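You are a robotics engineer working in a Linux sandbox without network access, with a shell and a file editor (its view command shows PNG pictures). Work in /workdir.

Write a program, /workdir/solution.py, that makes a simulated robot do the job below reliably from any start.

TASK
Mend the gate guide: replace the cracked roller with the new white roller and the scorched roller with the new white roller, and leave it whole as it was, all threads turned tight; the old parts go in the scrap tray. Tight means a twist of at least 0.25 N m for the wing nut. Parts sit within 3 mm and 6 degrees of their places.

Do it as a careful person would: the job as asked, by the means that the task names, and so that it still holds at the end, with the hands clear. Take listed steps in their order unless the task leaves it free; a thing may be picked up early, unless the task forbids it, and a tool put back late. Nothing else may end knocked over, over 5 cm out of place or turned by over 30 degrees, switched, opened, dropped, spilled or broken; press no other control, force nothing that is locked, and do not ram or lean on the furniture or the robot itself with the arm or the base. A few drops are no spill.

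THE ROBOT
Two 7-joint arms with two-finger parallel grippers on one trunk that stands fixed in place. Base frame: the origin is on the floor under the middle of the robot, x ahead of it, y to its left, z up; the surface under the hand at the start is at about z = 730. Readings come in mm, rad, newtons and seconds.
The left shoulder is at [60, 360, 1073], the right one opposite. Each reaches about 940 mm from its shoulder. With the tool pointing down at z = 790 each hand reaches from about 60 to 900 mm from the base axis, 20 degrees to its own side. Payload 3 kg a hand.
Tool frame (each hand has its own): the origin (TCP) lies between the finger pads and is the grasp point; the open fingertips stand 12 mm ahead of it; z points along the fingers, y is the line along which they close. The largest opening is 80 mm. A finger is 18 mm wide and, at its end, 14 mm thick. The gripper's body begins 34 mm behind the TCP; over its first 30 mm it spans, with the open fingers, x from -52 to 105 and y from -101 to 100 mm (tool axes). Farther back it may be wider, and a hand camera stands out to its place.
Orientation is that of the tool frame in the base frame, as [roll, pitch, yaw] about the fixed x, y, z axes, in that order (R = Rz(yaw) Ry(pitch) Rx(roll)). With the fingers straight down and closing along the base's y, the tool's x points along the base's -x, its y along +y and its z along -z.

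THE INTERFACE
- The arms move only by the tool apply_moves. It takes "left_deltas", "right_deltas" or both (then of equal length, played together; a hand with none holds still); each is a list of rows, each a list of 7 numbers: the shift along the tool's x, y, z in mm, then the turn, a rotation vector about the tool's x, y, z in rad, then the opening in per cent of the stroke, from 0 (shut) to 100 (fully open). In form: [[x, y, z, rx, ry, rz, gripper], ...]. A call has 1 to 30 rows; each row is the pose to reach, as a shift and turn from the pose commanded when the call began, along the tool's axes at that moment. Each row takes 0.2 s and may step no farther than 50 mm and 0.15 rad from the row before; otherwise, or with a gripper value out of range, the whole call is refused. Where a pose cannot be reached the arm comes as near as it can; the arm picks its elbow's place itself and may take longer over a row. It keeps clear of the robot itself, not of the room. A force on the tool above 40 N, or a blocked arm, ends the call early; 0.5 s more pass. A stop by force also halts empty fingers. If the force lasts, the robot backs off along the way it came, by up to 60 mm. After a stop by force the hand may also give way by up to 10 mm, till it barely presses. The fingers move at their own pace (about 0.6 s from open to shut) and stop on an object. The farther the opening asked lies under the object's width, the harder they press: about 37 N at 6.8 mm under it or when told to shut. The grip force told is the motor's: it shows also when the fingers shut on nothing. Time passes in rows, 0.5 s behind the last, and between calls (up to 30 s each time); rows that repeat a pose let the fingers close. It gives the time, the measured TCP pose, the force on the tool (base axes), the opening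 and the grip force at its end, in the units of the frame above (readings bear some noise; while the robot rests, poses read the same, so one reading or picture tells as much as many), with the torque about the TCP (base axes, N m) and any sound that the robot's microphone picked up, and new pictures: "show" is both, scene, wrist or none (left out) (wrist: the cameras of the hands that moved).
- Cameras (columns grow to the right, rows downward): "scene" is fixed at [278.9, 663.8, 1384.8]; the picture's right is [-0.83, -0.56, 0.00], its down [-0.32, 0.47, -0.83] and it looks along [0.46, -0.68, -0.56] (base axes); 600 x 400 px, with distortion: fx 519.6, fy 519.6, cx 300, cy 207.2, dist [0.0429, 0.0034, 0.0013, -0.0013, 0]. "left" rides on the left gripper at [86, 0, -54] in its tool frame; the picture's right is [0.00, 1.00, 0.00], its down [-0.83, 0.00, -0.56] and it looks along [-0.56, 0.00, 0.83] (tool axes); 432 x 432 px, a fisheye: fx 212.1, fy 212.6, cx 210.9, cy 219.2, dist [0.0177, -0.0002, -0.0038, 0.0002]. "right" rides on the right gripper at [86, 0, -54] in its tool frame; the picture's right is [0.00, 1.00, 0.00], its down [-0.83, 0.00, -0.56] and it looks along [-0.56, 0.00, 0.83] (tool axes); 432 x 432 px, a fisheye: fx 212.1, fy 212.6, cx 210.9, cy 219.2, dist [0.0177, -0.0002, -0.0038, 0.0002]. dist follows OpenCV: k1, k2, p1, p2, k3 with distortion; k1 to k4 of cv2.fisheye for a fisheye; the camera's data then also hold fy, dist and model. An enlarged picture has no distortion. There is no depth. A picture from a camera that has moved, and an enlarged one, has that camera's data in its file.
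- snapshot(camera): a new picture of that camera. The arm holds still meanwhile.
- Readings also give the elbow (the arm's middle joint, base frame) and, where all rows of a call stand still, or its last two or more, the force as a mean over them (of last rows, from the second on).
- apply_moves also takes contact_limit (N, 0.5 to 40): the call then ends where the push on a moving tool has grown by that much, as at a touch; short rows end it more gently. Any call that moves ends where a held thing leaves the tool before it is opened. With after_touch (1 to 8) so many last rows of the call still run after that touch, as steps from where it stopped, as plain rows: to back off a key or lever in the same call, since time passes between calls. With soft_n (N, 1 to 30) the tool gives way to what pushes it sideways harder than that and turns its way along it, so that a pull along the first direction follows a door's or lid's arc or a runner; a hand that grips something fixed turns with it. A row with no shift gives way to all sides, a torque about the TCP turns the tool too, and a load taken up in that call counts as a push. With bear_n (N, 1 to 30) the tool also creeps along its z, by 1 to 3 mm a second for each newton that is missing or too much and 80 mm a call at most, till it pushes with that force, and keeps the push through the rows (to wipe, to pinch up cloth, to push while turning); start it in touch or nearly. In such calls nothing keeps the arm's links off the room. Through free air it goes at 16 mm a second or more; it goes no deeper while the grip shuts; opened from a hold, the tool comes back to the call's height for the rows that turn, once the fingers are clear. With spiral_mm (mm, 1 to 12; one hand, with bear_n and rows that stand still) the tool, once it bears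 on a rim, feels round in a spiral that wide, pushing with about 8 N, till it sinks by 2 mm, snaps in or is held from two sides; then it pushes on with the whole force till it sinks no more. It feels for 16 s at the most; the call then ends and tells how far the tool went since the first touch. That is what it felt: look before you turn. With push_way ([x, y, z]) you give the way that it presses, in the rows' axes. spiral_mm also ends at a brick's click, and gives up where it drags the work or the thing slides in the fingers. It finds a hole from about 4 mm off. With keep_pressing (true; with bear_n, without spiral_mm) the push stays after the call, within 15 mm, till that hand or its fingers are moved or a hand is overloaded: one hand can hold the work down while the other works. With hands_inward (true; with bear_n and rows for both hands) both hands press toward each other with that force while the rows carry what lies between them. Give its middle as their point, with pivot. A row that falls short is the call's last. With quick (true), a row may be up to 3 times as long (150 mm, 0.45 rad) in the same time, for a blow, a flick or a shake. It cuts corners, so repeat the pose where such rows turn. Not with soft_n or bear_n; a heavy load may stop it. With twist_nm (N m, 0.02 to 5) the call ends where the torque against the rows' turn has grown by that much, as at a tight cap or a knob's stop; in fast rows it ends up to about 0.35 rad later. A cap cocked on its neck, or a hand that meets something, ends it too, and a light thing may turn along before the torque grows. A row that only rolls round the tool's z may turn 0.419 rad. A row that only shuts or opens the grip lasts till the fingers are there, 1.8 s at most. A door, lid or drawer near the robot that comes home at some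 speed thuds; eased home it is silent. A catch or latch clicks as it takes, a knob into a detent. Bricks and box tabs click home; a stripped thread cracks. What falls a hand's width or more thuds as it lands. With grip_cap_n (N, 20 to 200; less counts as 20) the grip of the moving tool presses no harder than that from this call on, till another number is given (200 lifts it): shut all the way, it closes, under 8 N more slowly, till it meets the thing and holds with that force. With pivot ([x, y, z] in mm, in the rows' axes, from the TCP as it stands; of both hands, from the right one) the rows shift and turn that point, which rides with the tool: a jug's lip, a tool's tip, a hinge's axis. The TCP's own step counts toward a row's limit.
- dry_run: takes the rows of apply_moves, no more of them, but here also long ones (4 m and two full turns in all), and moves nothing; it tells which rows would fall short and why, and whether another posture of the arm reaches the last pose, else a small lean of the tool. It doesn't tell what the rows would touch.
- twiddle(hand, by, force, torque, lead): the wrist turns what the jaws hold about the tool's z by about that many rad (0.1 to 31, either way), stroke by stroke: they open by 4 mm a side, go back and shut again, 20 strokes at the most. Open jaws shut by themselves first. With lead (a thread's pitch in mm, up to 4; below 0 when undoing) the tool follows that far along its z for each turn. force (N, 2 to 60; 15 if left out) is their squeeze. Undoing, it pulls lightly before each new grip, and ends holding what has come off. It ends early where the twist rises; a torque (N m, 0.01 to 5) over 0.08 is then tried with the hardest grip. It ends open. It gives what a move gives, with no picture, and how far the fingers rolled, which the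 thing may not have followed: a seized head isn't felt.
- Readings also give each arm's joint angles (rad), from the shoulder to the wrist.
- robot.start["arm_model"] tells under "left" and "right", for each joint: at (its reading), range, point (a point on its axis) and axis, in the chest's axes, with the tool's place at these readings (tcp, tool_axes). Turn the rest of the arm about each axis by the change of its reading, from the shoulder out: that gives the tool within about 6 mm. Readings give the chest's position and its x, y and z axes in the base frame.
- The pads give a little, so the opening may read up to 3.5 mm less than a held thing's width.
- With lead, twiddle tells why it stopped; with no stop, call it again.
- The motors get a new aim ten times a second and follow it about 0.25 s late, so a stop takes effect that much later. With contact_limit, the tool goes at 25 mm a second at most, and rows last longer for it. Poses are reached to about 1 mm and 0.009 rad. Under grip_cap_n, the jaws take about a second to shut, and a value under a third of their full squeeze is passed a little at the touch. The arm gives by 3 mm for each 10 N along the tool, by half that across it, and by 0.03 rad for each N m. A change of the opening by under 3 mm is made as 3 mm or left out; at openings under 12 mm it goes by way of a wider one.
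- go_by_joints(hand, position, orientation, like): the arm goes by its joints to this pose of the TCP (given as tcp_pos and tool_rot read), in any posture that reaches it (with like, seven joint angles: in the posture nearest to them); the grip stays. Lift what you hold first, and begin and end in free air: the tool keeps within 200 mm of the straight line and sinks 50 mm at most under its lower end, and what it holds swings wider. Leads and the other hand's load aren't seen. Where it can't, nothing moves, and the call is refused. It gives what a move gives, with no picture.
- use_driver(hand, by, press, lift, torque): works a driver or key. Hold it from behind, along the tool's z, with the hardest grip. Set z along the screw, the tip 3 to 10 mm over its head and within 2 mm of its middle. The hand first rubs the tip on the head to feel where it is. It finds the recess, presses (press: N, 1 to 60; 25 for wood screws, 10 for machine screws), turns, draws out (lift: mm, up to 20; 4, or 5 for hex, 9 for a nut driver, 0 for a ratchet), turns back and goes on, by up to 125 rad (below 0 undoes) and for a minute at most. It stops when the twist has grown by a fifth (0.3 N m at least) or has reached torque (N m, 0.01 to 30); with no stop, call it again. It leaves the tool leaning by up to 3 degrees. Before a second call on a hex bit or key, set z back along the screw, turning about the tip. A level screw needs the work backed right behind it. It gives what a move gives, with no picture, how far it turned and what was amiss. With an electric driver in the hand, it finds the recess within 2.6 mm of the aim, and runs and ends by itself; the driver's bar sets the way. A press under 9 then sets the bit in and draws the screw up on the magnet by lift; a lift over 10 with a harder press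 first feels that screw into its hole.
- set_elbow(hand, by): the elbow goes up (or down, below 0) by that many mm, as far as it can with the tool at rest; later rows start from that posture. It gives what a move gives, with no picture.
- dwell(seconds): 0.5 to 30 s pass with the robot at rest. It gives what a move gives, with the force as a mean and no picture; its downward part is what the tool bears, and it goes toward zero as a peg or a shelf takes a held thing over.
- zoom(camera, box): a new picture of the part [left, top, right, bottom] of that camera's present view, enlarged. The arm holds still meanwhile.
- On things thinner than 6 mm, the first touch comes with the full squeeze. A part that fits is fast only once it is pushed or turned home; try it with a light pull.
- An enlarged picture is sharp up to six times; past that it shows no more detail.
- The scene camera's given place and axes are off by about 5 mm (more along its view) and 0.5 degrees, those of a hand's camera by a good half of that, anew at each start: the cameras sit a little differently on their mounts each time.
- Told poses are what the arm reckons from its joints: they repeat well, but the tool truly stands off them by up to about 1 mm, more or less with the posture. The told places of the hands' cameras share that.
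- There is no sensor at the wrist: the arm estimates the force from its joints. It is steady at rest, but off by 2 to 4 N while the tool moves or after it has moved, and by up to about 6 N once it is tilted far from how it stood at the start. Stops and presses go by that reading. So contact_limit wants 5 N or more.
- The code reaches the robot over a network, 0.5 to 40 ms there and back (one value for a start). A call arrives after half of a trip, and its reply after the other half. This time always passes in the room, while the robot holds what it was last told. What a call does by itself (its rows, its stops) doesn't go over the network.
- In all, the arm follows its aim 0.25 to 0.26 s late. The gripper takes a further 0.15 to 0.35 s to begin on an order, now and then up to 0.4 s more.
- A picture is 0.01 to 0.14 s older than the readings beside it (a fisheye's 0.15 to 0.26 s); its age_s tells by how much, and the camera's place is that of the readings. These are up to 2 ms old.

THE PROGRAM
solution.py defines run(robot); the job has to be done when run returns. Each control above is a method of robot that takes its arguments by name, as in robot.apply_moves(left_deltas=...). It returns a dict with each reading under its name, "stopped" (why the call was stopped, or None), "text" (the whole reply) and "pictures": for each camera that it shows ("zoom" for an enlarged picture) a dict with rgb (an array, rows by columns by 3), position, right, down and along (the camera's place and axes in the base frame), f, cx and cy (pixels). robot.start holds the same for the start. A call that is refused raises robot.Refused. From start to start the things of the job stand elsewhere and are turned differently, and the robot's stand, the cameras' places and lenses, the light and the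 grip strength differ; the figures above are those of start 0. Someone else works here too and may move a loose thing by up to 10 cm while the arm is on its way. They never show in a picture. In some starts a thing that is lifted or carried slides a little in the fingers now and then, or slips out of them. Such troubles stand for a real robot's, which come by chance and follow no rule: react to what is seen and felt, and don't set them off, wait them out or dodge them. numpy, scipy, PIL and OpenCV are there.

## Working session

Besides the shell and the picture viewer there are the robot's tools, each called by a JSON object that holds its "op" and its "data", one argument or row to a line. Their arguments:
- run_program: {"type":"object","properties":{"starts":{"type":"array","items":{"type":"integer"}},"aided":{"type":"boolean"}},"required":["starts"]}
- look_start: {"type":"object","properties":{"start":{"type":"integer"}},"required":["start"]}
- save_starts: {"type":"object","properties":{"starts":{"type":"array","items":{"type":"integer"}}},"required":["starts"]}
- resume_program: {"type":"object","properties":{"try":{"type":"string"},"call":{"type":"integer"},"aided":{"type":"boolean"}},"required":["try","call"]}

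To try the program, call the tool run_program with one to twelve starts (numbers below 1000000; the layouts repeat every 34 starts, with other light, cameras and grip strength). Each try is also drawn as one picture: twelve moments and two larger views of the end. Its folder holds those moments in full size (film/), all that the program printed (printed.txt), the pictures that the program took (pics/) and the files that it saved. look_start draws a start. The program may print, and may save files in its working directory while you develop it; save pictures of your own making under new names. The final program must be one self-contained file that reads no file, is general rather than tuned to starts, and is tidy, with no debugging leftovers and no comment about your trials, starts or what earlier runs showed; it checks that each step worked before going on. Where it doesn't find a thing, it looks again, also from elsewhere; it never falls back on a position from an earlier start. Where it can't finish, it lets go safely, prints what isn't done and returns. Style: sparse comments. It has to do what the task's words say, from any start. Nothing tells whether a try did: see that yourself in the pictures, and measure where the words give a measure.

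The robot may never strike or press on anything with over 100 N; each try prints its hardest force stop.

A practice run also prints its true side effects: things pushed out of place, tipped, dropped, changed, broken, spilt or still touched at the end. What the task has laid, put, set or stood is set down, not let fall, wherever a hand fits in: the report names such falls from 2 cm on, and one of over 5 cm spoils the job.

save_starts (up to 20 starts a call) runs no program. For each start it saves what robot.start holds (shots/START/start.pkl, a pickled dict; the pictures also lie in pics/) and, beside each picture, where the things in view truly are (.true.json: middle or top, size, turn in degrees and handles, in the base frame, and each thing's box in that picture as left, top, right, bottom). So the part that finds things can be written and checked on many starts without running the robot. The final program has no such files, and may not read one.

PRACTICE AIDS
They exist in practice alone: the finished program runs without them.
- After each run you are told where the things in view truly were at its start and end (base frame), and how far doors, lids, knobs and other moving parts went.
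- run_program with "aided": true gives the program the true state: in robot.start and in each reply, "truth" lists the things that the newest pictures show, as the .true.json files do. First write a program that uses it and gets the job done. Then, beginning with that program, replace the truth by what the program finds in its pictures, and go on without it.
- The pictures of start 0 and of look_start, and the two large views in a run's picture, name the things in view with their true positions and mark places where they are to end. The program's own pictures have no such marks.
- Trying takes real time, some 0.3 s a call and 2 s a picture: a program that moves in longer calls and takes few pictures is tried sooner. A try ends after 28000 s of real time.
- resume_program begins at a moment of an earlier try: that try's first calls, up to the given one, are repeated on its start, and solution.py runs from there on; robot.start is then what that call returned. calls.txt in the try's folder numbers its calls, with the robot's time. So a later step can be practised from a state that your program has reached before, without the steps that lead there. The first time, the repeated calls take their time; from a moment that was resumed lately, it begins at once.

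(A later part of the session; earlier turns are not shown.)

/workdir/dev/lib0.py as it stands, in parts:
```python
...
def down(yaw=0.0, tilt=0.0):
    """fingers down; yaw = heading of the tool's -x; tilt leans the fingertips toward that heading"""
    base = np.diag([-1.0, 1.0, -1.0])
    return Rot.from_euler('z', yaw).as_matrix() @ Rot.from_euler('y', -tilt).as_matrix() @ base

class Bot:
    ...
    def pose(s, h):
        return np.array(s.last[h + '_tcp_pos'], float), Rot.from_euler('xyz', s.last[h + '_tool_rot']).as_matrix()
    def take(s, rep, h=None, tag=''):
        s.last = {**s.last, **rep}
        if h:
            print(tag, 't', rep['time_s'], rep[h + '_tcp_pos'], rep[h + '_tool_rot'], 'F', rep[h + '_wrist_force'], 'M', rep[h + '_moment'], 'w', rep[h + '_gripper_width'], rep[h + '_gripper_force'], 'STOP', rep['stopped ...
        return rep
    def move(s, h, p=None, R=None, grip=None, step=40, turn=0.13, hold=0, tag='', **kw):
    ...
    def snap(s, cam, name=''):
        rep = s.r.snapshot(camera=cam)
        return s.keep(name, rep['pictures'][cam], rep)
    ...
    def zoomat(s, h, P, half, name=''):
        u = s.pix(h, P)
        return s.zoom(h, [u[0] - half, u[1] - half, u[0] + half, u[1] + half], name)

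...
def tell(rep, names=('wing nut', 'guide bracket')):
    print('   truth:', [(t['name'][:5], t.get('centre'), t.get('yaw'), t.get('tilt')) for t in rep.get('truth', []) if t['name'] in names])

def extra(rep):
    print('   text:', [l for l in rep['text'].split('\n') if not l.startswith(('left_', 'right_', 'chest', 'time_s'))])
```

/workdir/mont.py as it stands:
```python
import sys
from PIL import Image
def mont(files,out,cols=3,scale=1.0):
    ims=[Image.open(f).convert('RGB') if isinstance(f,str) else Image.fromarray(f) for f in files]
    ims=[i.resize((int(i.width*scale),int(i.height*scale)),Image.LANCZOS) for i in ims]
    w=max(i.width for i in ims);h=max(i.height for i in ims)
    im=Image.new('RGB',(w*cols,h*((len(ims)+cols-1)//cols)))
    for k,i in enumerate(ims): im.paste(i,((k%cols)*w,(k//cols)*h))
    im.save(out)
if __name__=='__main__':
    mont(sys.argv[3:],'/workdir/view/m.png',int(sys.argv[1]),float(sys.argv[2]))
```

```bash
cd /workdir; cat > last.sh <<'E'
#!/bin/bash
ls -d /workdir/runs/* | tail -1
E
chmod +x last.sh; sed 's/STOP None//; s/\.0,/,/g' $(./last.sh)/printed.txt | tr -d ",'"
```

```text
 t 2.6 [740.3 112.7 880.1] [-3.14 0.001 -1.879] F [0.9 0.7 0.0] M [-0.29 0.09 0.17] w 39.9 0.0 
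dwell t 3.6 [740.1 112.8 880.3] [-3.14 0.001 -1.881] F [0.8 0.6 0.2] M [-0.27 0.06 0.12] w 39.9 0.1 
dwell t 4.7 [740.1 112.8 880.3] [-3.14 0.001 -1.881] F [0.8 0.6 0.2] M [-0.27 0.06 0.13] w 39.9 0.0 
dwell t 5.7 [740.1 112.7 880.3] [-3.14 0.001 -1.881] F [0.8 0.6 0.2] M [-0.26 0.05 0.13] w 39.9 0.1 
x+ t 6.4 [740.1 112.8 880.3] [-3.14 0.001 -1.881] F [0.8 0.6 0.2] M [-0.26 0.06 0.13] w 39.9 0.0 
x+ t 7.1 [740.1 112.8 880.3] [-3.14 0.001 -1.881] F [0.8 0.6 0.2] M [-0.26 0.05 0.13] w 39.9 0.1 
x+ t 7.8 [740.1 112.8 880.3] [-3.14 0.001 -1.881] F [0.9 0.6 0.2] M [-0.26 0.06 0.13] w 39.9 0.1 
x+ t 8.6 [740.1 112.7 880.3] [-3.14 0.001 -1.881] F [0.9 0.6 0.3] M [-0.27 0.07 0.13] w 39.9 0.1 
x- t 9.3 [740.1 112.8 880.3] [-3.14 0.001 -1.881] F [0.9 0.6 0.2] M [-0.27 0.07 0.12] w 39.9 0.0 
x- t 10.0 [740.1 112.8 880.3] [-3.14 0.001 -1.881] F [0.9 0.6 0.3] M [-0.27 0.06 0.13] w 39.9 0.0 
x- t 10.7 [740.1 112.8 880.3] [-3.14 0.001 -1.881] F [0.8 0.6 0.3] M [-0.27 0.06 0.13] w 39.9 0.1 
x- t 11.4 [740.1 112.8 880.3] [-3.14 0.001 -1.881] F [0.8 0.6 0.2] M [-0.26 0.06 0.13] w 39.9 0.1 
y+ t 12.2 [740.1 112.8 880.3] [-3.14 0.001 -1.881] F [0.8 0.6 0.2] M [-0.27 0.07 0.13] w 39.9 0.1 
y+ t 12.9 [740.1 112.8 880.3] [-3.14 0.001 -1.881] F [0.9 0.6 0.3] M [-0.27 0.07 0.12] w 39.9 0.0 
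y+ t 13.6 [740.1 112.7 880.3] [-3.14 0.001 -1.881] F [0.9 0.6 0.3] M [-0.27 0.06 0.12] w 39.9 0.0 
y- t 14.3 [740.1 112.8 880.3] [-3.14 0.001 -1.881] F [0.8 0.6 0.3] M [-0.27 0.06 0.13] w 39.9 0.1 
y- t 15.0 [740.1 112.8 880.3] [-3.14 0.001 -1.881] F [0.8 0.6 0.2] M [-0.27 0.07 0.13] w 39.9 0.0 
y- t 15.8 [740.1 112.7 880.3] [-3.14 0.001 -1.881] F [0.8 0.6 0.2] M [-0.27 0.07 0.13] w 39.9 0.2 
roll t 17.9 [739.9 113.1 880.0] [-3.142 -0.004 1.251] F [0.1 0.3 -0.1] M [0 0.11 0.12] w 39.9 0.0 
dwell t 18.9 [740 112.9 879.9] [3.142 -0.002 1.26] F [0.2 0.8 -0.1] M [-0.1 0.09 0.17] w 39.9 0.1 
 t 20.2 [740.8 112.6 847.3] [3.14 0.004 1.253] F [0.5 0.2 -0.2] M [-0.18 0.05 0.02] w 39.9 0.1 
 t 21.3 [740.7 112.5 847.3] [3.14 0.004 1.253] F [0.5 0.1 -0.3] M [-0.17 0.05 0.02] w 39.9 0.0 
   text: ["left joints allow a turn about the tools z of: [2.618 -3.84]"]
shut t 22.4 [739.6 112.3 847.4] [-3.136 -0.002 1.253] F [-0.7 0.9 0.0] M [-0.14 0.03 0.04] w 19.3 37.1 
crack t 23.2 [739.6 112.3 847.4] [-3.137 -0.002 1.272] F [-0.7 0.9 2.2] M [-0.12 -0.09 -0.07] w 19.3 37.2 
crack t 23.9 [739.6 112.3 847.4] [-3.137 -0.002 1.292] F [-0.1 1.2 2.1] M [-0.22 -0.07 0.01] w 19.3 37.0 
crack t 24.6 [739.6 112.3 847.4] [-3.136 -0.002 1.311] F [0.3 1.5 2.2] M [-0.22 0.1 -0.02] w 19.3 37.6 
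crack t 25.3 [739.7 112.3 847.4] [-3.136 -0.002 1.332] F [0.7 1.9 2.4] M [-0.2 0.18 0.03] w 19.3 37.1 
crack t 26.1 [739.7 112.3 847.4] [-3.136 -0.002 1.353] F [0.9 1.7 2.3] M [-0.05 0.21 -0.03] w 19.3 37.0 
crack t 26.8 [739.7 112.3 847.4] [-3.135 -0.002 1.379] F [0.8 1.7 2.5] M [-0.08 0.17 0.07] w 19.3 36.7 
crack t 27.5 [739.7 112.3 847.4] [-3.136 -0.004 1.396] F [0.3 2.2 2.3] M [-0.13 0.13 0.07] w 19.3 36.9 
crack t 28.2 [739.7 112.3 847.4] [-3.136 -0.003 1.41] F [0.7 1.8 2.5] M [-0.12 0.09 0.07] w 19.3 37.3 
crack t 28.9 [739.7 112.3 847.5] [-3.14 0 1.438] F [0.3 3 2.7] M [-0.1 0.03 0.14] w 19.3 36.7 
crack t 29.6 [739.7 112.3 847.5] [-3.14 0 1.456] F [0.3 1.6 3.1] M [-0.15 0.06 0.17] w 19.3 37.0 
turn t 31.8 [739.9 113.1 848.4] [-3.142 0.004 -1.878] F [-3.4 4.1 1.8] M [-0.18 -0.2 0.2] w 19.3 37.0 
   truth: [(guide [724 63 794.0] -108 0) (wing  [740 113 845.0] 72 0) (wing  [708 14 844.0] -108 0)]
back t 37.1 [739.8 113.1 847.9] [-3.138 -0.002 1.255] F [0.2 0.1 -1.7] M [-0.03 -0.21 0.07] w 19.5 36.6 
turn t 39.2 [739.8 112.8 849.1] [-3.141 0.004 -1.88] F [-0.7 0.2 0.2] M [-0.04 0.02 0.22] w 19.3 37.2 
back t 43.8 [739.7 112.3 848.6] [-3.137 -0.004 1.255] F [-1.3 1.7 0.4] M [-0.26 -0.11 0.2] w 19.5 37.2 
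turn t 45.9 [740 113.3 849.5] [-3.138 0.004 -1.877] F [-0.8 4 0.5] M [-0.11 0.18 0.07] w 19.3 36.6 
   truth: [(guide [724 63 794.0] -108 0) (wing  [740 113 846.0] 73 0) (wing  [708 14 844.0] -108 0)]
back t 50.4 [739.9 112.8 849.6] [3.142 -0.002 1.257] F [0.6 1.5 -0.2] M [0.01 0.07 0.17] w 19.3 37.2 
turn t 52.5 [739.8 112.7 850.2] [3.141 0.002 -1.881] F [0.1 0.1 1.4] M [-0.16 -0.02 0.12] w 19.3 37.2 
back t 57.2 [739.7 112.2 849.7] [-3.14 -0.007 1.257] F [-0.3 1.3 -0.2] M [-0.16 -0.06 0.06] w 19.5 37.1 
turn t 59.4 [739.9 113.1 850.5] [-3.142 -0.002 -1.885] F [-0.1 0.4 0.1] M [-0.04 -0.13 0.14] w 19.5 37.1 
   truth: [(guide [724 63 794.0] -108 0) (wing  [740 113 848.0] 73 0) (wing  [708 14 844.0] -108 0)]
back t 64.3 [739.6 112.2 851.2] [-3.136 0 1.255] F [-0.5 0.4 -0.2] M [-0.01 -0.09 0.22] w 19.3 36.6 
turn t 66.4 [739.8 113.3 852.0] [3.142 0.003 -1.876] F [-1.4 2.7 0.1] M [-0.1 0.08 0.19] w 19.3 37.2 
back t 70.9 [739.8 112.2 851.9] [3.14 0 1.255] F [-0.4 2.6 -0.4] M [-0.37 0.06 -0.03] w 19.5 37.2 
turn t 73.0 [740.1 113.1 852.8] [3.14 0.002 -1.88] F [0.4 2.2 0.0] M [-0.26 0.08 0.18] w 19.3 36.9 
   truth: [(guide [724 63 794.0] -108 0) (wing  [740 113 849.0] 73 0) (wing  [708 14 844.0] -108 0)]
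back t 77.8 [739.5 112.3 852.3] [3.138 -0.003 1.262] F [0 2.5 -2.0] M [-0.28 -0.05 0.08] w 19.5 37.1 
turn t 79.9 [740 113.4 853.1] [-3.141 0.003 -1.876] F [-1.9 3.7 -1.5] M [-0.14 0.09 0.13] w 19.5 37.5 
back t 85.0 [739.9 112.3 853.2] [-3.138 -0.002 1.253] F [-1.7 1.6 0.8] M [-0.26 0.02 0.17] w 19.5 37.1 
turn t 87.2 [740.2 113 854.3] [3.14 0 -1.885] F [0.6 0.9 -0.6] M [-0.1 -0.18 0.21] w 19.3 36.7 
   truth: [(guide [724 63 794.0] -108 0) (wing  [740 113 851.0] 73 0) (wing  [708 14 844.0] -108 0)]
back t 91.5 [739.9 112.6 854.7] [-3.136 0 1.258] F [-0.3 2.6 -0.8] M [-0.29 -0.14 0.21] w 19.3 37.1 
turn t 93.6 [739.8 113 855.5] [3.141 0.002 -1.883] F [0 1.5 -0.2] M [-0.2 -0.06 0.1] w 19.1 36.3 
back t 98.3 [740 112.3 855.1] [-3.138 -0.002 1.255] F [-1.5 2.1 -0.7] M [-0.12 0.03 0.03] w 19.3 36.7 
turn t 100.4 [740.3 113.3 856.1] [-3.14 0.005 -1.88] F [1.8 1.9 -0.1] M [-0.02 0.03 0.02] w 19.3 36.5 
   truth: [(guide [724 64 794.0] -108 0) (wing  [740 113 852.0] 74 0) (wing  [708 14 844.0] -108 0)]
back t 105.4 [740.2 112.9 855.8] [-3.142 -0.002 1.259] F [2.1 1.6 -0.9] M [-0.16 0.19 0.03] w 19.3 37.0 
turn t 107.6 [740.2 112.8 856.6] [3.141 0.002 -1.883] F [-1.6 2.1 -1.0] M [-0.28 -0.1 -0.01] w 19.3 37.4 
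back t 112.1 [739.7 112.6 856.2] [-3.138 -0.005 1.255] F [-0.6 0 -1.0] M [-0.06 0.08 0.11] w 19.5 37.1 
turn t 114.2 [740 112.7 857.4] [-3.14 0.002 -1.88] F [0.5 2.5 0.7] M [-0.24 0.1 -0.04] w 19.3 36.9 
   truth: [(guide [724 64 794.0] -108 0) (wing  [740 113 854.0] 74 0) (wing  [708 14 844.0] -108 0)]
back t 119.2 [740 112.3 857.6] [-3.138 -0.007 1.255] F [0.3 1.5 -1.8] M [-0.19 -0.02 0.0] w 18.9 37.0 
turn t 121.3 [739.8 113 857.7] [-3.14 0.004 -1.883] F [1.3 2.9 -0.6] M [-0.05 -0.07 0.07] w 18.9 36.8 
back t 125.8 [739.8 112.3 858.0] [-3.138 -0.005 1.255] F [-0.1 0.6 -0.5] M [-0.12 0.14 0.15] w 18.9 37.7 
turn t 128.0 [740 113.1 859.0] [-3.141 0 -1.883] F [-0.3 4 -0.7] M [-0.28 -0.15 0.03] w 18.9 36.8 
   truth: [(guide [724 64 794.0] -108 0) (wing  [740 113 854.0] 78 0) (wing  [708 14 844.0] -108 0)]
back t 132.7 [739.9 112.5 858.7] [-3.138 -0.003 1.257] F [0.5 -0.1 -1.1] M [0.07 0.06 0.06] w 18.5 36.5 
turn t 134.8 [740.2 113.1 859.8] [-3.141 0.002 -1.883] F [-0.4 1.3 -1.0] M [-0.2 0.1 0.02] w 18.5 36.7 
back t 139.4 [739.9 112.4 859.5] [-3.14 -0.005 1.256] F [0.4 0.4 -1.1] M [-0.02 -0.02 0.03] w 18.3 36.9 
turn t 141.5 [740.3 112.7 861.0] [3.14 0 -1.878] F [0.1 1.1 -0.5] M [-0.01 0.08 -0.04] w 18.3 36.6 
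   truth: [(guide [724 64 794.0] -108 0) (wing  [740 113 854.0] 80 0) (wing  [708 14 844.0] -108 0)]
back t 146.2 [740 112.1 860.3] [-3.136 -0.002 1.255] F [0.5 1.6 -0.3] M [-0.05 -0.13 0.09] w 18.1 36.9 
turn t 148.3 [740.1 112.9 861.5] [-3.138 0.005 -1.881] F [0.5 2 0.1] M [-0.2 0 0.22] w 18.1 37.0 
back t 152.7 [739.9 112.5 861.2] [-3.138 -0.005 1.262] F [0.2 2.2 0.1] M [-0.17 -0.03 0.1] w 17.6 37.3 
turn t 154.8 [740.4 112.5 862.7] [-3.141 0.001 -1.883] F [0.4 1.5 -1.0] M [-0.11 0.03 0.05] w 17.6 36.8 
   truth: [(guide [724 64 794.0] -108 0) (wing  [740 113 855.0] 80 0) (wing  [708 14 844.0] -108 0)]
back t 159.3 [740.2 112.5 861.9] [-3.138 -0.004 1.257] F [1.9 0.5 -0.6] M [0.09 0.27 0.11] w 17.4 36.5 
turn t 161.4 [739.8 112.6 862.8] [3.14 0 -1.878] F [1.1 3.8 1.1] M [-0.16 0 0.2] w 17.4 36.8 
back t 166.0 [740.1 112.4 865.7] [3.141 -0.003 1.258] F [-1.2 1.6 4.7] M [-0.14 0.03 0.0] w 2.9 36.9 
turn t 168.2 [739.9 112.6 865.6] [3.14 -0.002 -1.883] F [-0.7 1.6 4.4] M [-0.07 -0.07 0.1] w 2.9 37.0 
   truth: [(guide [724 64 794.0] -108 0) (wing  [740 113 853.0] 72 0) (wing  [708 14 844.0] -108 0)]
pull t 169.5 [739.6 112.7 867.9] [3.14 -0.002 -1.887] F [0.1 0.1 -0.7] M [-0.03 -0.13 0.09] w 2.9 36.8 
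   truth: [(guide [724 64 794.0] -108 0) (wing  [740 113 855.0] 72 0) (wing  [708 14 844.0] -108 0)]
```

```bash
cd /workdir; cat >> dev/lib0.py <<'E'

import builtins
def print(*a):
    with open('log.txt', 'a') as f:
        builtins.print(' '.join(str(v) for v in a).replace('STOP None', '').replace(',', '').replace("'", ''), file=f)
E
cat > dev/e4.py <<'E'
def run(robot):
    b = Bot(robot); h = 'left'
    def rows(rs, **kw):
        return b.take(robot.apply_moves(left_deltas=[[float(v) for v in r] for r in rs], **kw))
    b.move(h, [740.2, 112.7, 900], down(0), grip=40, hold=3)
    for ax in (0, 1, 2):
        for st, n in ((0.25, 8), (0.5, 5), (1.0, 4)):
            out = []; p0 = b.pose(h)[0]
            for sg in (1, -1):
                for k in range(n):
                    r = [0]*6 + [50]; r[ax] = sg*st
                    rows([r, r]); out.append(round(float((b.pose(h)[1].T @ (b.pose(h)[0] - p0))[ax]), 1))
            print(ax, st, out)
    p0 = b.pose(h)[0]
    rng = np.random.default_rng(0)
    for k in range(8):
        d = rng.normal(size=3); d *= 5 / np.linalg.norm(d)
        rows([[*d,0,0,0,50],[*d,0,0,0,50],[0,0,0,0,0,0,50],[0,0,0,0,0,0,50],[0,0,0,0,0,0,50]])
        print('outback', d.round(1), (b.pose(h)[1].T @ (b.pose(h)[0] - p0)).round(1), b.last['left_tool_rot'], b.last['left_wrist_force'])
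    for k in range(3):
        rows([[0.1*i,0,0,0,0,0,50] for i in range(1,11)] + [[1,0,0,0,0,0,50]])
        print('ramp', (b.pose(h)[1].T @ (b.pose(h)[0] - p0)).round(1))
E
cat dev/lib0.py dev/e4.py > solution.py
```

```text
(no output)
```

{"op": "run_program", "data": {
  "starts": [0],
  "aided": true
}}

```text
start 0: the program ran to its end; ended at 117 s after 114 calls; force stops 0; side effects: none; picture: runs/006_start0/film.png
truly, at the start (base frame, mm): guide bracket middle [724.0, 63.0, 794.0], turned -108.0 degrees; white roller middle [805.0, -160.0, 768.0], turned -67.0 degrees; white roller middle [899.0, -249.0, 768.0], turned -64.0 degrees; bridge bar middle [724.0, 63.0, 827.0], turned -108.0 degrees; wing nut middle [740.0, 113.0, 844.0], turned -108.0 degrees; wing nut middle [708.0, 14.0, 844.0], turned -108.0 degrees; cracked roller middle [740.0, 113.0, 794.0], turned -108.0 degrees; scorched roller middle [708.0, 14.0, 794.0], turned -108.0 degrees; scrap tray top [840.0, 306.0, 746.0], turned -91.0 degrees
truly, at the end (base frame, mm): guide bracket middle [724.0, 63.0, 794.0], turned -108.0 degrees; white roller middle [805.0, -160.0, 768.0], turned -67.0 degrees; white roller middle [899.0, -249.0, 768.0], turned -64.0 degrees; bridge bar middle [724.0, 63.0, 827.0], turned -108.0 degrees; wing nut middle [740.0, 113.0, 844.0], turned -108.0 degrees; wing nut middle [708.0, 14.0, 844.0], turned -108.0 degrees; cracked roller middle [740.0, 113.0, 794.0], turned -108.0 degrees; scorched roller middle [708.0, 14.0, 794.0], turned -108.0 degrees; scrap tray top [840.0, 306.0, 746.0], turned -91.0 degrees; brown job board middle [753.0, 38.0, 736.0], turned -91.0 degrees; scrap tray middle [840.0, 306.0, 756.0],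 turned -91.0 degrees; leaflet middle [1078.0, 60.0, 863.0], turned -90.0 degrees
```

```bash
cd /workdir; cat $(./last.sh)/log.txt
```

```text
 t 2.9 [739.6 112.7 899.9] [-3.141 0.0 3.141] F [0.8 0.2 0.1] M [-0.21 0.03 0.08] w 39.9 0.0 
0 0.25 [0.0 0.0 0.0 0.0 0.0 0.0 0.7 1.2 1.2 1.2 0.4 0.4 0.3 0.4 -0.5 -0.5]
0 0.5 [-0.0 0.9 0.9 1.5 2.0 2.0 1.0 0.9 1.0 -0.5]
0 1.0 [1.5 2.1 3.5 4.0 4.0 2.7 1.7 0.7]
1 0.25 [-0.1 -0.1 -0.1 -0.1 1.3 1.3 1.3 1.3 1.3 1.3 1.3 1.3 0.0 0.0 0.0 0.0]
1 0.5 [0.0 1.4 1.3 1.3 2.4 2.3 1.3 1.3 0.2 0.2]
1 1.0 [1.1 1.0 2.6 3.4 2.7 2.0 1.2 -0.2]
2 0.25 [0.0 0.0 0.0 0.0 1.1 1.0 1.1 1.1 1.1 1.1 1.1 1.1 0.0 0.0 0.0 0.0]
2 0.5 [0.0 1.1 1.1 1.1 2.1 2.0 1.2 1.2 0.2 0.3]
2 1.0 [-0.1 1.2 2.2 3.2 2.1 1.3 0.3 -0.8]
outback [ 0.9 -1.   4.8] [-0.4  0.  -0. ] [-3.141 0.0 3.141] [-1.4 1.7 -1.0]
outback [ 0.8 -4.1  2.8] [-0.3 -0.5  0.4] [-3.141 0.0 3.141] [-1.3 -0.3 -0.2]
outback [ 3.7  2.7 -2. ] [-0.3 -0.1  0.3] [-3.141 0.0 3.14] [-0.5 0.3 -0.6]
outback [-4.5 -2.2  0.1] [-0.1  0.   0.5] [-3.141 0.0 3.141] [-0.7 0.9 -1.2]
outback [-4.4 -0.4 -2.4] [-0.4 -0.1  0.4] [-3.141 0.0 3.141] [0.4 1.6 -0.8]
outback [-3.8 -2.8 -1.6] [-0.3 -0.1  0.4] [-3.141 0.0 3.141] [1.0 1.1 -1.2]
outback [ 1.8  4.6 -0.6] [-0.   0.   0.2] [-3.141 0.0 3.141] [0.6 1.7 -1.0]
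outback [ 4.4 -2.1  1.1] [-0.2  0.2  0.4] [-3.141 0.0 3.141] [-0.2 1.0 -1.2]
ramp [ 0.7 -0.5  0.4]
ramp [ 2.  -0.2  0.2]
ramp [ 2.7 -0.7  0.3]
```

```bash
cd /workdir; cat > dev/lib1.py <<'E'

class H:
    def __init__(s, b, name):
        s.b = b; s.name = name; s.sync(); s.open = b.grip[name] * 0.8
    def sync(s): s.p, s.R = s.b.pose(s.name)
    def play(s, way, tag=None, **kw):
        while way:
            part, way = way[:30], way[30:]
            rows = [[*map(float, s.R.T @ (np.array(p) - s.p)), *map(float, Rot.from_matrix(s.R.T @ R).as_rotvec()), float(o / 0.8)] for p, R, o in part]
            rep = s.b.take(s.b.r.apply_moves(**{s.name + '_deltas': rows}, **kw), s.name if tag else None, tag)
            s.p, s.R, s.open = np.array(part[-1][0], float), part[-1][1], part[-1][2]
            if rep['stopped']:
                print('stopped', rep['stopped']); s.sync(); break
        return rep
    def line(s, p=None, R=None, o=None, step=40, turn=0.14, frm=None):
        p0, R0, o0 = frm or (s.p, s.R, s.open)
        p = p0 if p is None else np.array(p, float); R = R0 if R is None else R; o = o0 if o is None else o
        rv = Rot.from_matrix(R0.T @ R).as_rotvec()
        n = int(max(1, np.ceil(np.linalg.norm(p - p0) / step), np.ceil(np.linalg.norm(rv) / turn)))
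        return [(p0 + (p - p0) * k / n, R0 @ Rot.from_rotvec(rv * k / n).as_matrix(), o) for k in range(1, n + 1)]
    def go(s, p=None, R=None, o=None, step=40, hold=1, sync=True, tag=None, **kw):
        way = s.line(p, R, o, step); rep = s.play(way + [way[-1]] * hold, tag, **kw)
        if sync: s.sync()
        return rep
    def grip(s, o, tag=None, **kw): return s.play([(s.p, s.R, o)], tag, **kw)
    def roll(s, xy, z0, z1, a0, a1, o):
        n = int(np.ceil(abs(a1 - a0) / 0.41))
        return [(np.array([*xy, z0 + (z1 - z0) * k / n]), down(a0 + (a1 - a0) * k / n), o) for k in range(1, n + 1)]
E
cat > dev/e5.py <<'E'
def run(robot):
    b = Bot(robot); L = H(b, 'left'); d = np.radians
    posts = [np.array([739.9, 112.7]), np.array([707.9, 13.8])]
    park = [np.array([620., 200]), np.array([610., 130])]
    for xy, pk in zip(posts, park):
        a0, a1 = d(-108), d(72)
        L.go([*L.p[:2], max(L.p[2], 900)]); L.go([*xy, 900], down(d(-18)), 60); L.go([*xy, 880], down(a0)); L.go([*xy, 846], step=10)
        z = 846
        for i in range(15):
            L.grip(0)
            z1 = min(856, z + 0.75)
            L.play(L.roll(xy, z, z1, a0, a1, 0), 'turn' if i > 12 else None); z = z1
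            if i < 14: L.play([(L.p, L.R, 60)] + L.roll(xy, z, z, a1, a0, 60))
        L.go([*xy, z + 30], step=4, contact_limit=6, tag='pull')
        b.zoomat('left', L.p, 70, 'nut held'); tell(b.shots[-1]['rep'])
        L.go([*pk, 886], down(0)); L.go([*pk, 770]); L.go([*pk, 756.5], step=4, tag='set', sync=False); L.grip(60); L.go([*pk, 790])
        b.zoomat('left', [*pk, 754], 60, 'nut parked'); tell(b.shots[-1]['rep'])
    c = (posts[0] + posts[1]) / 2
    L.go([*L.p[:2], 900]); L.go([*c, 900], down(d(-18)), 80); b.zoomat('left', [*c, 820], 120, 'bar'); tell(b.shots[-1]['rep'])
    L.go([*posts[0], 870]); b.zoomat('left', [*posts[0], 838], 36, 'stud')
    L.go([*c, 880], down(d(72)), 60); L.go([*c, 828], step=10); L.grip(0, 'bar')
    L.go([*c, 870], step=5, contact_limit=8, tag='bar up'); b.snap('left', 'bar held'); tell(b.shots[-1]['rep'], ['bridge bar'])
    pk = [600, 0]
    L.go([*pk, 870], down(d(80))); L.go([*pk, 770]); L.go([*pk, 755], step=4, tag='set', sync=False); L.grip(60); L.go([*pk, 830], down(0))
    b.zoomat('left', [*pk, 750], 120, 'bar parked'); tell(b.shots[-1]['rep'], ['bridge bar'])
    b.zoomat('left', [609, 51, 752], 36, 'bar hole')
    for xy, pk in zip(posts, ([830, 345], [830, 270])):
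        L.go([*L.p[:2], 900]); L.go([*xy, 880], down(d(-18)), 70); b.zoomat('left', [*xy, 815], 60, 'old')
        L.go([*xy, 816], step=10, contact_limit=10, tag='down'); L.grip(0, 'roller')
        L.go([*xy, 905], step=8, contact_limit=8, tag='up'); b.zoomat('left', L.p - [0, 0, 30], 100, 'old held')
        L.go([*pk, 905], down(d(80))); L.go([*pk, 810]); L.go([*pk, 794.5], step=4, tag='set', sync=False); L.grip(60); L.go([*pk, 900])
    L.go([*c, 900], down(d(-18)), 80); b.zoomat('left', [*c, 800], 120, 'bare'); tell(b.shots[-1]['rep'])
    L.go([*posts[0], 870]); b.zoomat('left', [*posts[0], 810], 50, 'post')
    L.go([*(posts[0] - [50, -16]), 850], down(d(-18), 0.4)); b.zoomat('left', [*posts[0], 810], 70, 'post side');  b.zoomat('left', [*posts[0], 833], 36, 'stud side')
E
cat dev/lib0.py dev/lib1.py dev/e5.py > solution.py
```

```text
(no output)
```

{"op": "run_program", "data": {
  "starts": [0],
  "aided": true
}}

```text
start 0: the program ran to its end; ended at 293 s after 160 calls; force stops 0; side effects: none; picture: runs/007_start0/film.png
truly, at the start (base frame, mm): guide bracket middle [724.0, 63.0, 794.0], turned -108.0 degrees; white roller middle [805.0, -160.0, 768.0], turned -67.0 degrees; white roller middle [899.0, -249.0, 768.0], turned -64.0 degrees; bridge bar middle [724.0, 63.0, 827.0], turned -108.0 degrees; wing nut middle [740.0, 113.0, 844.0], turned -108.0 degrees; wing nut middle [708.0, 14.0, 844.0], turned -108.0 degrees; cracked roller middle [740.0, 113.0, 794.0], turned -108.0 degrees; scorched roller middle [708.0, 14.0, 794.0], turned -108.0 degrees; scrap tray top [840.0, 306.0, 746.0], turned -91.0 degrees
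truly, at the end (base frame, mm): guide bracket middle [724.0, 64.0, 794.0], turned -108.0 degrees; white roller middle [805.0, -160.0, 768.0], turned -67.0 degrees; white roller middle [899.0, -249.0, 768.0], turned -64.0 degrees; bridge bar middle [600.0, 0.0, 747.0], turned -101.0 degrees; wing nut middle [621.0, 200.0, 754.0], turned -11.0 degrees; wing nut middle [611.0, 130.0, 754.0], turned -9.0 degrees; cracked roller middle [830.0, 345.0, 772.0], turned -6.0 degrees; scorched roller middle [831.0, 270.0, 772.0], turned -1.0 degrees; scrap tray top [840.0, 306.0, 746.0], turned -91.0 degrees; brown job board middle [753.0, 38.0, 736.0], turned -91.0 degrees; scrap tray middle [840.0, 306.0, 756.0], turned -91.0 degrees; leaflet middle [1078.0, 60.0, 863.0], turned -90.0 degrees
```

```bash
cd /workdir; cat $(./last.sh)/log.txt; cd $(./last.sh)/pics; python3 /workdir/mont.py 5 0.9 $(ls *.png | grep -v ^000)
```

```text
turn t 94.9 [740.0 112.9 856.4] [-3.141 -0.004 -1.88] F [0.8 1.8 -0.9] M [-0.38 0.13 0.1] w 19.3 37.0 
turn t 101.3 [740.4 112.9 857.0] [3.138 -0.004 -1.883] F [0.6 1.3 -1.9] M [0.0 0.1 0.05] w 18.9 36.8 
pull t 103.7 [740.2 113.2 886.2] [3.138 -0.004 -1.885] F [-0.7 1.7 -1.5] M [-0.24 -0.04 0.19] w 18.9 36.4 
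   truth: [(guide [724.0 64.0 794.0] -108.0 0) (wing  [740.0 113.0 882.0] 61.0 0) (wing  [708.0 14.0 844.0] -108.0 0)]
set t 109.0 [620.5 200.0 757.9] [-3.142 0.002 -3.138] F [-1.8 2.9 2.1] M [-0.36 -0.09 -0.05] w 18.9 37.3 
   truth: [(guide [724.0 64.0 794.0] -108.0 0) (wing  [621.0 200.0 754.0] -11.0 0) (wing  [708.0 14.0 844.0] -108.0 0)]
turn t 205.6 [708.1 13.4 856.3] [3.14 -0.002 -1.881] F [-1.1 2.6 0.0] M [-0.32 -0.14 0.12] w 19.5 36.9 
turn t 211.9 [708.0 13.7 856.0] [-3.14 0.004 -1.883] F [0.9 1.6 -0.3] M [-0.2 0.12 0.03] w 19.3 36.9 
pull t 214.2 [707.8 13.8 885.5] [-3.14 0.004 -1.887] F [-1.2 0.9 -0.7] M [-0.09 -0.22 0.07] w 19.3 36.8 
   truth: [(guide [724.0 63.0 794.0] -108.0 0) (wing  [621.0 200.0 754.0] -11.0 0) (wing  [708.0 14.0 883.0] 63.0 0)]
set t 219.7 [610.2 130.4 757.1] [-3.14 -0.004 -3.136] F [0.4 2.8 2.2] M [-0.28 0.03 0.24] w 19.3 36.8 
   truth: [(guide [724.0 63.0 794.0] -108.0 0) (wing  [621.0 200.0 754.0] -11.0 0) (wing  [611.0 130.0 754.0] -9.0 0)]
   truth: [(guide [724.0 63.0 794.0] -108.0 0) (wing  [621.0 200.0 754.0] -11.0 0) (wing  [611.0 130.0 754.0] -9.0 0)]
bar t 232.6 [723.7 63.3 828.5] [3.14 0.0 -1.887] F [1.6 1.3 -1.2] M [0.08 0.18 0.03] w 31.9 37.1 
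bar up t 235.1 [723.9 63.4 869.9] [3.14 0.0 -1.887] F [1.8 1.5 -4.1] M [-0.21 0.16 0.24] w 31.9 37.7 
   truth: [(bridg [724.0 64.0 868.0] -108.0 0)]
set t 239.5 [600.0 -1.1 756.1] [-3.129 0.007 -1.756] F [-2.8 -3.9 -2.7] M [0.15 -0.21 -0.32] w 31.9 36.9 
   truth: [(bridg [600.0 0.0 747.0] -101.0 0)]
down t 250.2 [740.3 112.2 816.0] [-3.136 -0.001 2.826] F [-0.5 0.0 -1.2] M [0.05 -0.25 0.17] w 69.9 0.1 
roller t 251.8 [740.3 112.3 815.9] [-3.138 -0.001 2.826] F [-0.5 0.2 -1.1] M [0.03 -0.28 0.13] w 39.7 36.7 
up t 256.1 [739.7 113.0 904.4] [-3.136 -0.001 2.826] F [-0.4 1.7 -2.0] M [-0.34 -0.28 0.1] w 39.7 36.6 
set t 262.3 [830.3 344.9 795.0] [-3.138 0.005 -1.742] F [-0.3 2.2 1.3] M [-0.21 -0.1 0.11] w 39.5 36.5 
down t 272.3 [707.9 13.7 815.5] [3.141 -0.005 2.824] F [0.2 1.6 1.1] M [-0.31 0.07 0.16] w 70.6 0.0 
roller t 274.1 [708.0 13.9 816.1] [3.141 -0.005 2.824] F [0.0 1.7 1.3] M [-0.28 0.02 0.13] w 39.5 37.0 
up t 278.4 [708.5 14.4 905.7] [3.141 -0.005 2.824] F [1.2 2.2 -1.3] M [-0.11 0.09 0.11] w 39.5 37.0 
set t 284.8 [830.5 269.9 794.4] [-3.14 -0.003 -1.747] F [0.2 2.2 -0.5] M [-0.19 0.06 0.1] w 39.1 36.8 
   truth: [(guide [724.0 64.0 794.0] -108.0 0) (wing  [621.0 200.0 754.0] -11.0 0) (wing  [611.0 130.0 754.0] -9.0 0)]
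```

View /workdir/view/m.png

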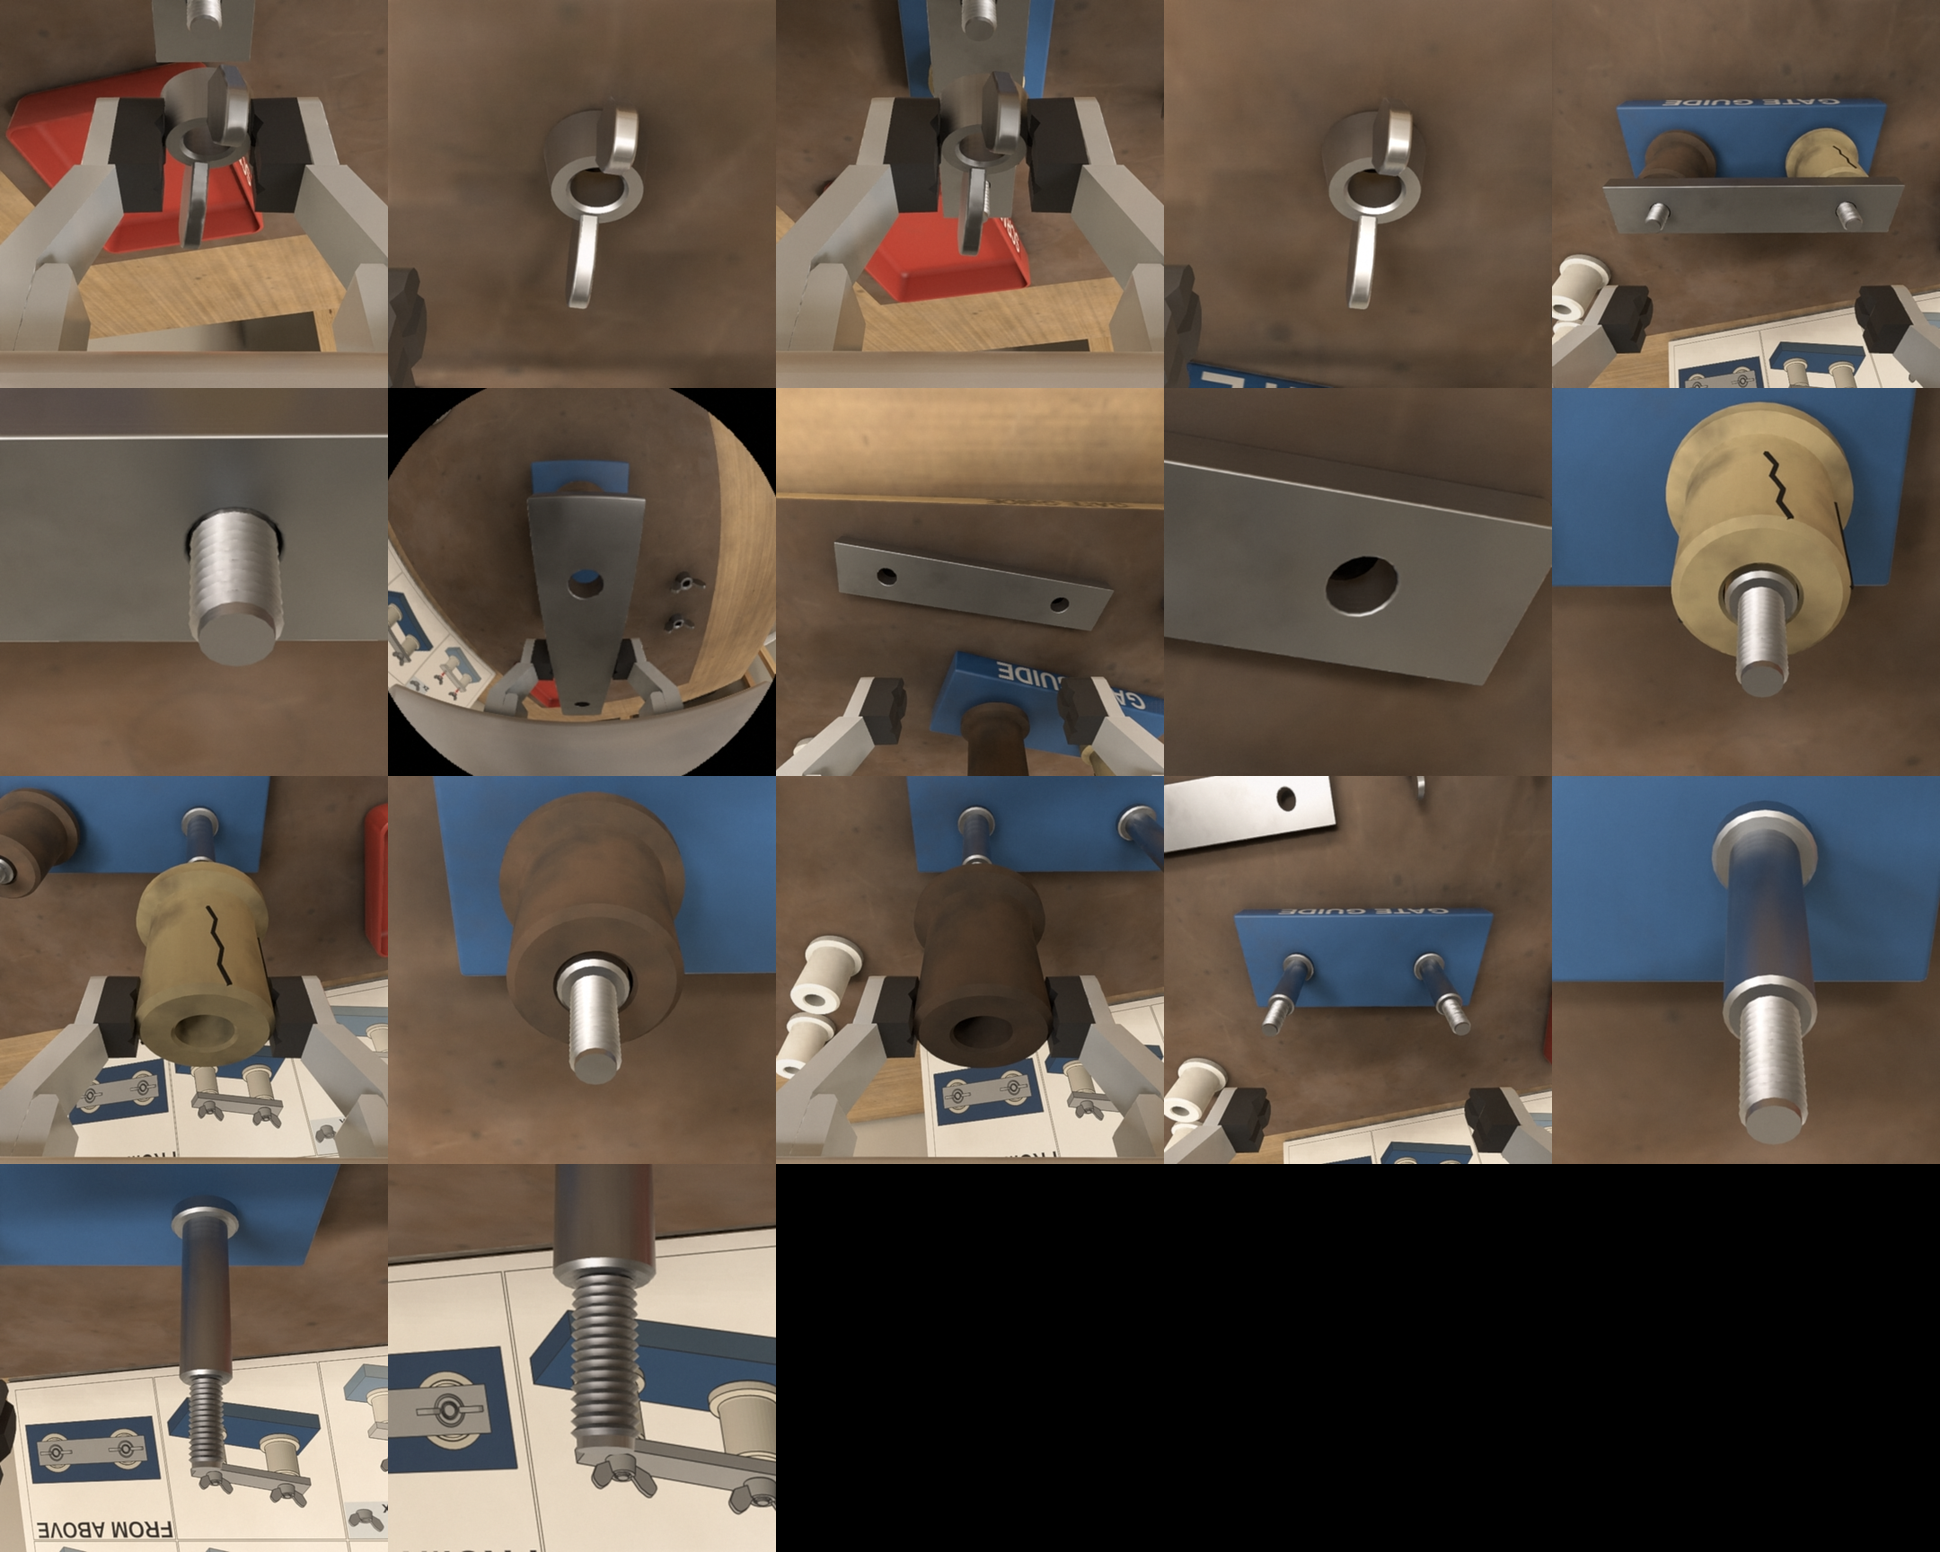

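```bash
cd /workdir; cat > dev/e6.py <<'E'
def run(robot):
    b = Bot(robot); L = H(b, 'left'); Rr = H(b, 'right'); d = np.radians
    posts = [np.array([739.9, 112.9]), np.array([707.9, 14.0])]
    c = (posts[0] + posts[1]) / 2
    L.go([*L.p[:2], 950], down(0)); L.go([600, 330, 1000])
    for xy, w, tilt, hd in zip(posts[::-1], ([899, -249], [805, -160]), (0.42, 0.3), (0.4, 0.5)):
        Rr.go([*Rr.p[:2], max(Rr.p[2], 900)]); Rr.go([*w, 860], down(0.15, tilt), 80); b.zoomat('right', [*w, 770], 70, 'white')
        Rr.go([*w, 789], step=10); Rr.grip(0, 'white'); Rr.go([*w, 910], step=20); b.zoomat('right', Rr.p - [0, 0, 20], 90, 'white held'); tell(b.shots[-1]['rep'], ['white roller'])
        Rr.go([*xy, 910], down(hd, tilt), tag='over'); b.zoomat('right', Rr.p - [0, 0, 40], 120, 'white held'); tell(b.shots[-1]['rep'], ['white roller'])
        Rr.go([*xy, 816], step=5, contact_limit=8, tag='on'); Rr.grip(60); Rr.go([*xy, 900]); b.zoomat('right', [*xy, 800], 70, 'white on'); tell(b.shots[-1]['rep'], ['white roller', 'guide bracket'])
    Rr.go([600, -330, 1000], down(0))
    pk = [600, 0]
    L.go([*pk, 900], down(d(79)), 60); L.go([*pk, 790]); L.go([*pk, 756], step=8, tag='bar'); L.grip(0, 'bar'); L.go([*pk, 875], step=20)
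    L.go([*c, 875], down(d(72))); L.go([*c, 864]); b.snap('left', 'bar held'); tell(b.shots[-1]['rep'], ['bridge bar'])
    L.go([*c, 836], step=3, contact_limit=8, tag='bar on'); L.grip(60); L.go([*c, 900]); b.snap('left', 'bar on'); tell(b.shots[-1]['rep'], ['bridge bar', 'guide bracket'])
    xy, pk = posts[0], [620.7, 200]
    a0, a1 = d(-108), d(72)
    L.go([*pk, 900], down(d(-11)), 40); L.go([*pk, 790]); L.go([*pk, 756], step=8, tag='nut'); L.grip(0, 'nut'); L.go([*pk, 880], step=20)
    L.go([*xy, 880], down(a1)); L.go([*xy, 864]); b.zoomat('left', L.p, 70, 'nut held'); tell(b.shots[-1]['rep'])
    L.go([*xy, 855], step=2.5, contact_limit=8, tag='nut on', sync=False)
    z = 855
    for i in range(16):
        z1 = max(845.5, z - 0.75)
        rep = L.play(L.roll(xy, z, z1, a1, a0, 0), 'turn', twist_nm=0.5, show='wrist' if i in (0, 1, 2, 11, 12, 13, 14, 15) else 'none'); z = z1
        if rep['pictures']: tell(rep)
        if rep['stopped']: extra(rep); break
        L.play([(L.p, L.R, 60)] + L.roll(xy, z, z, a0, a1, 60) + [(L.p, down(a1), 0)])
E
cat dev/lib0.py dev/lib1.py dev/e6.py > solution.py
```

```text
(no output)
```

{"op": "resume_program", "data": {
  "try": "runs/007_start0",
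  "call": 160,
  "aided": true
}}

```text
start 0: the program ran to its end; ended at 444 s after 75 calls; force stops 0; side effects: guide nut0 is still touched; picture: runs/008_start0/film.png
truly, at the start (base frame, mm): guide bracket middle [724.0, 63.0, 794.0], turned -108.0 degrees; white roller middle [805.0, -160.0, 768.0], turned -67.0 degrees; white roller middle [899.0, -249.0, 768.0], turned -64.0 degrees; bridge bar middle [724.0, 63.0, 827.0], turned -108.0 degrees; wing nut middle [740.0, 113.0, 844.0], turned -108.0 degrees; wing nut middle [708.0, 14.0, 844.0], turned -108.0 degrees; cracked roller middle [740.0, 113.0, 794.0], turned -108.0 degrees; scorched roller middle [708.0, 14.0, 794.0], turned -108.0 degrees; scrap tray top [840.0, 306.0, 746.0], turned -91.0 degrees
truly, at the end (base frame, mm): guide bracket middle [724.0, 64.0, 794.0], turned -108.0 degrees; white roller middle [740.0, 114.0, 794.0], turned -47.0 degrees; white roller middle [889.0, -235.0, 768.0], turned -69.0 degrees; bridge bar middle [724.0, 63.0, 827.0], turned -108.0 degrees; wing nut middle [740.0, 113.0, 844.0], turned 40.0 degrees; wing nut middle [611.0, 130.0, 754.0], turned -9.0 degrees; cracked roller middle [830.0, 345.0, 772.0], turned -6.0 degrees; scorched roller middle [831.0, 270.0, 772.0], turned -1.0 degrees; scrap tray top [840.0, 306.0, 746.0], turned -91.0 degrees; brown job board middle [753.0, 38.0, 736.0], turned -91.0 degrees; scrap tray middle [840.0, 306.0, 756.0], turned -91.0 degrees; cloth middle [602.0, -511.0, 741.0], its own corners [[629.0, -551.0, 731.0], [663.0, -452.0, 731.0], [526.0, -430.0, 731.0], [537.0, -571.0, 733.0]], 54% lying open; leaflet middle [1078.0, 60.0, 863.0], turned -90.0 degrees
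```

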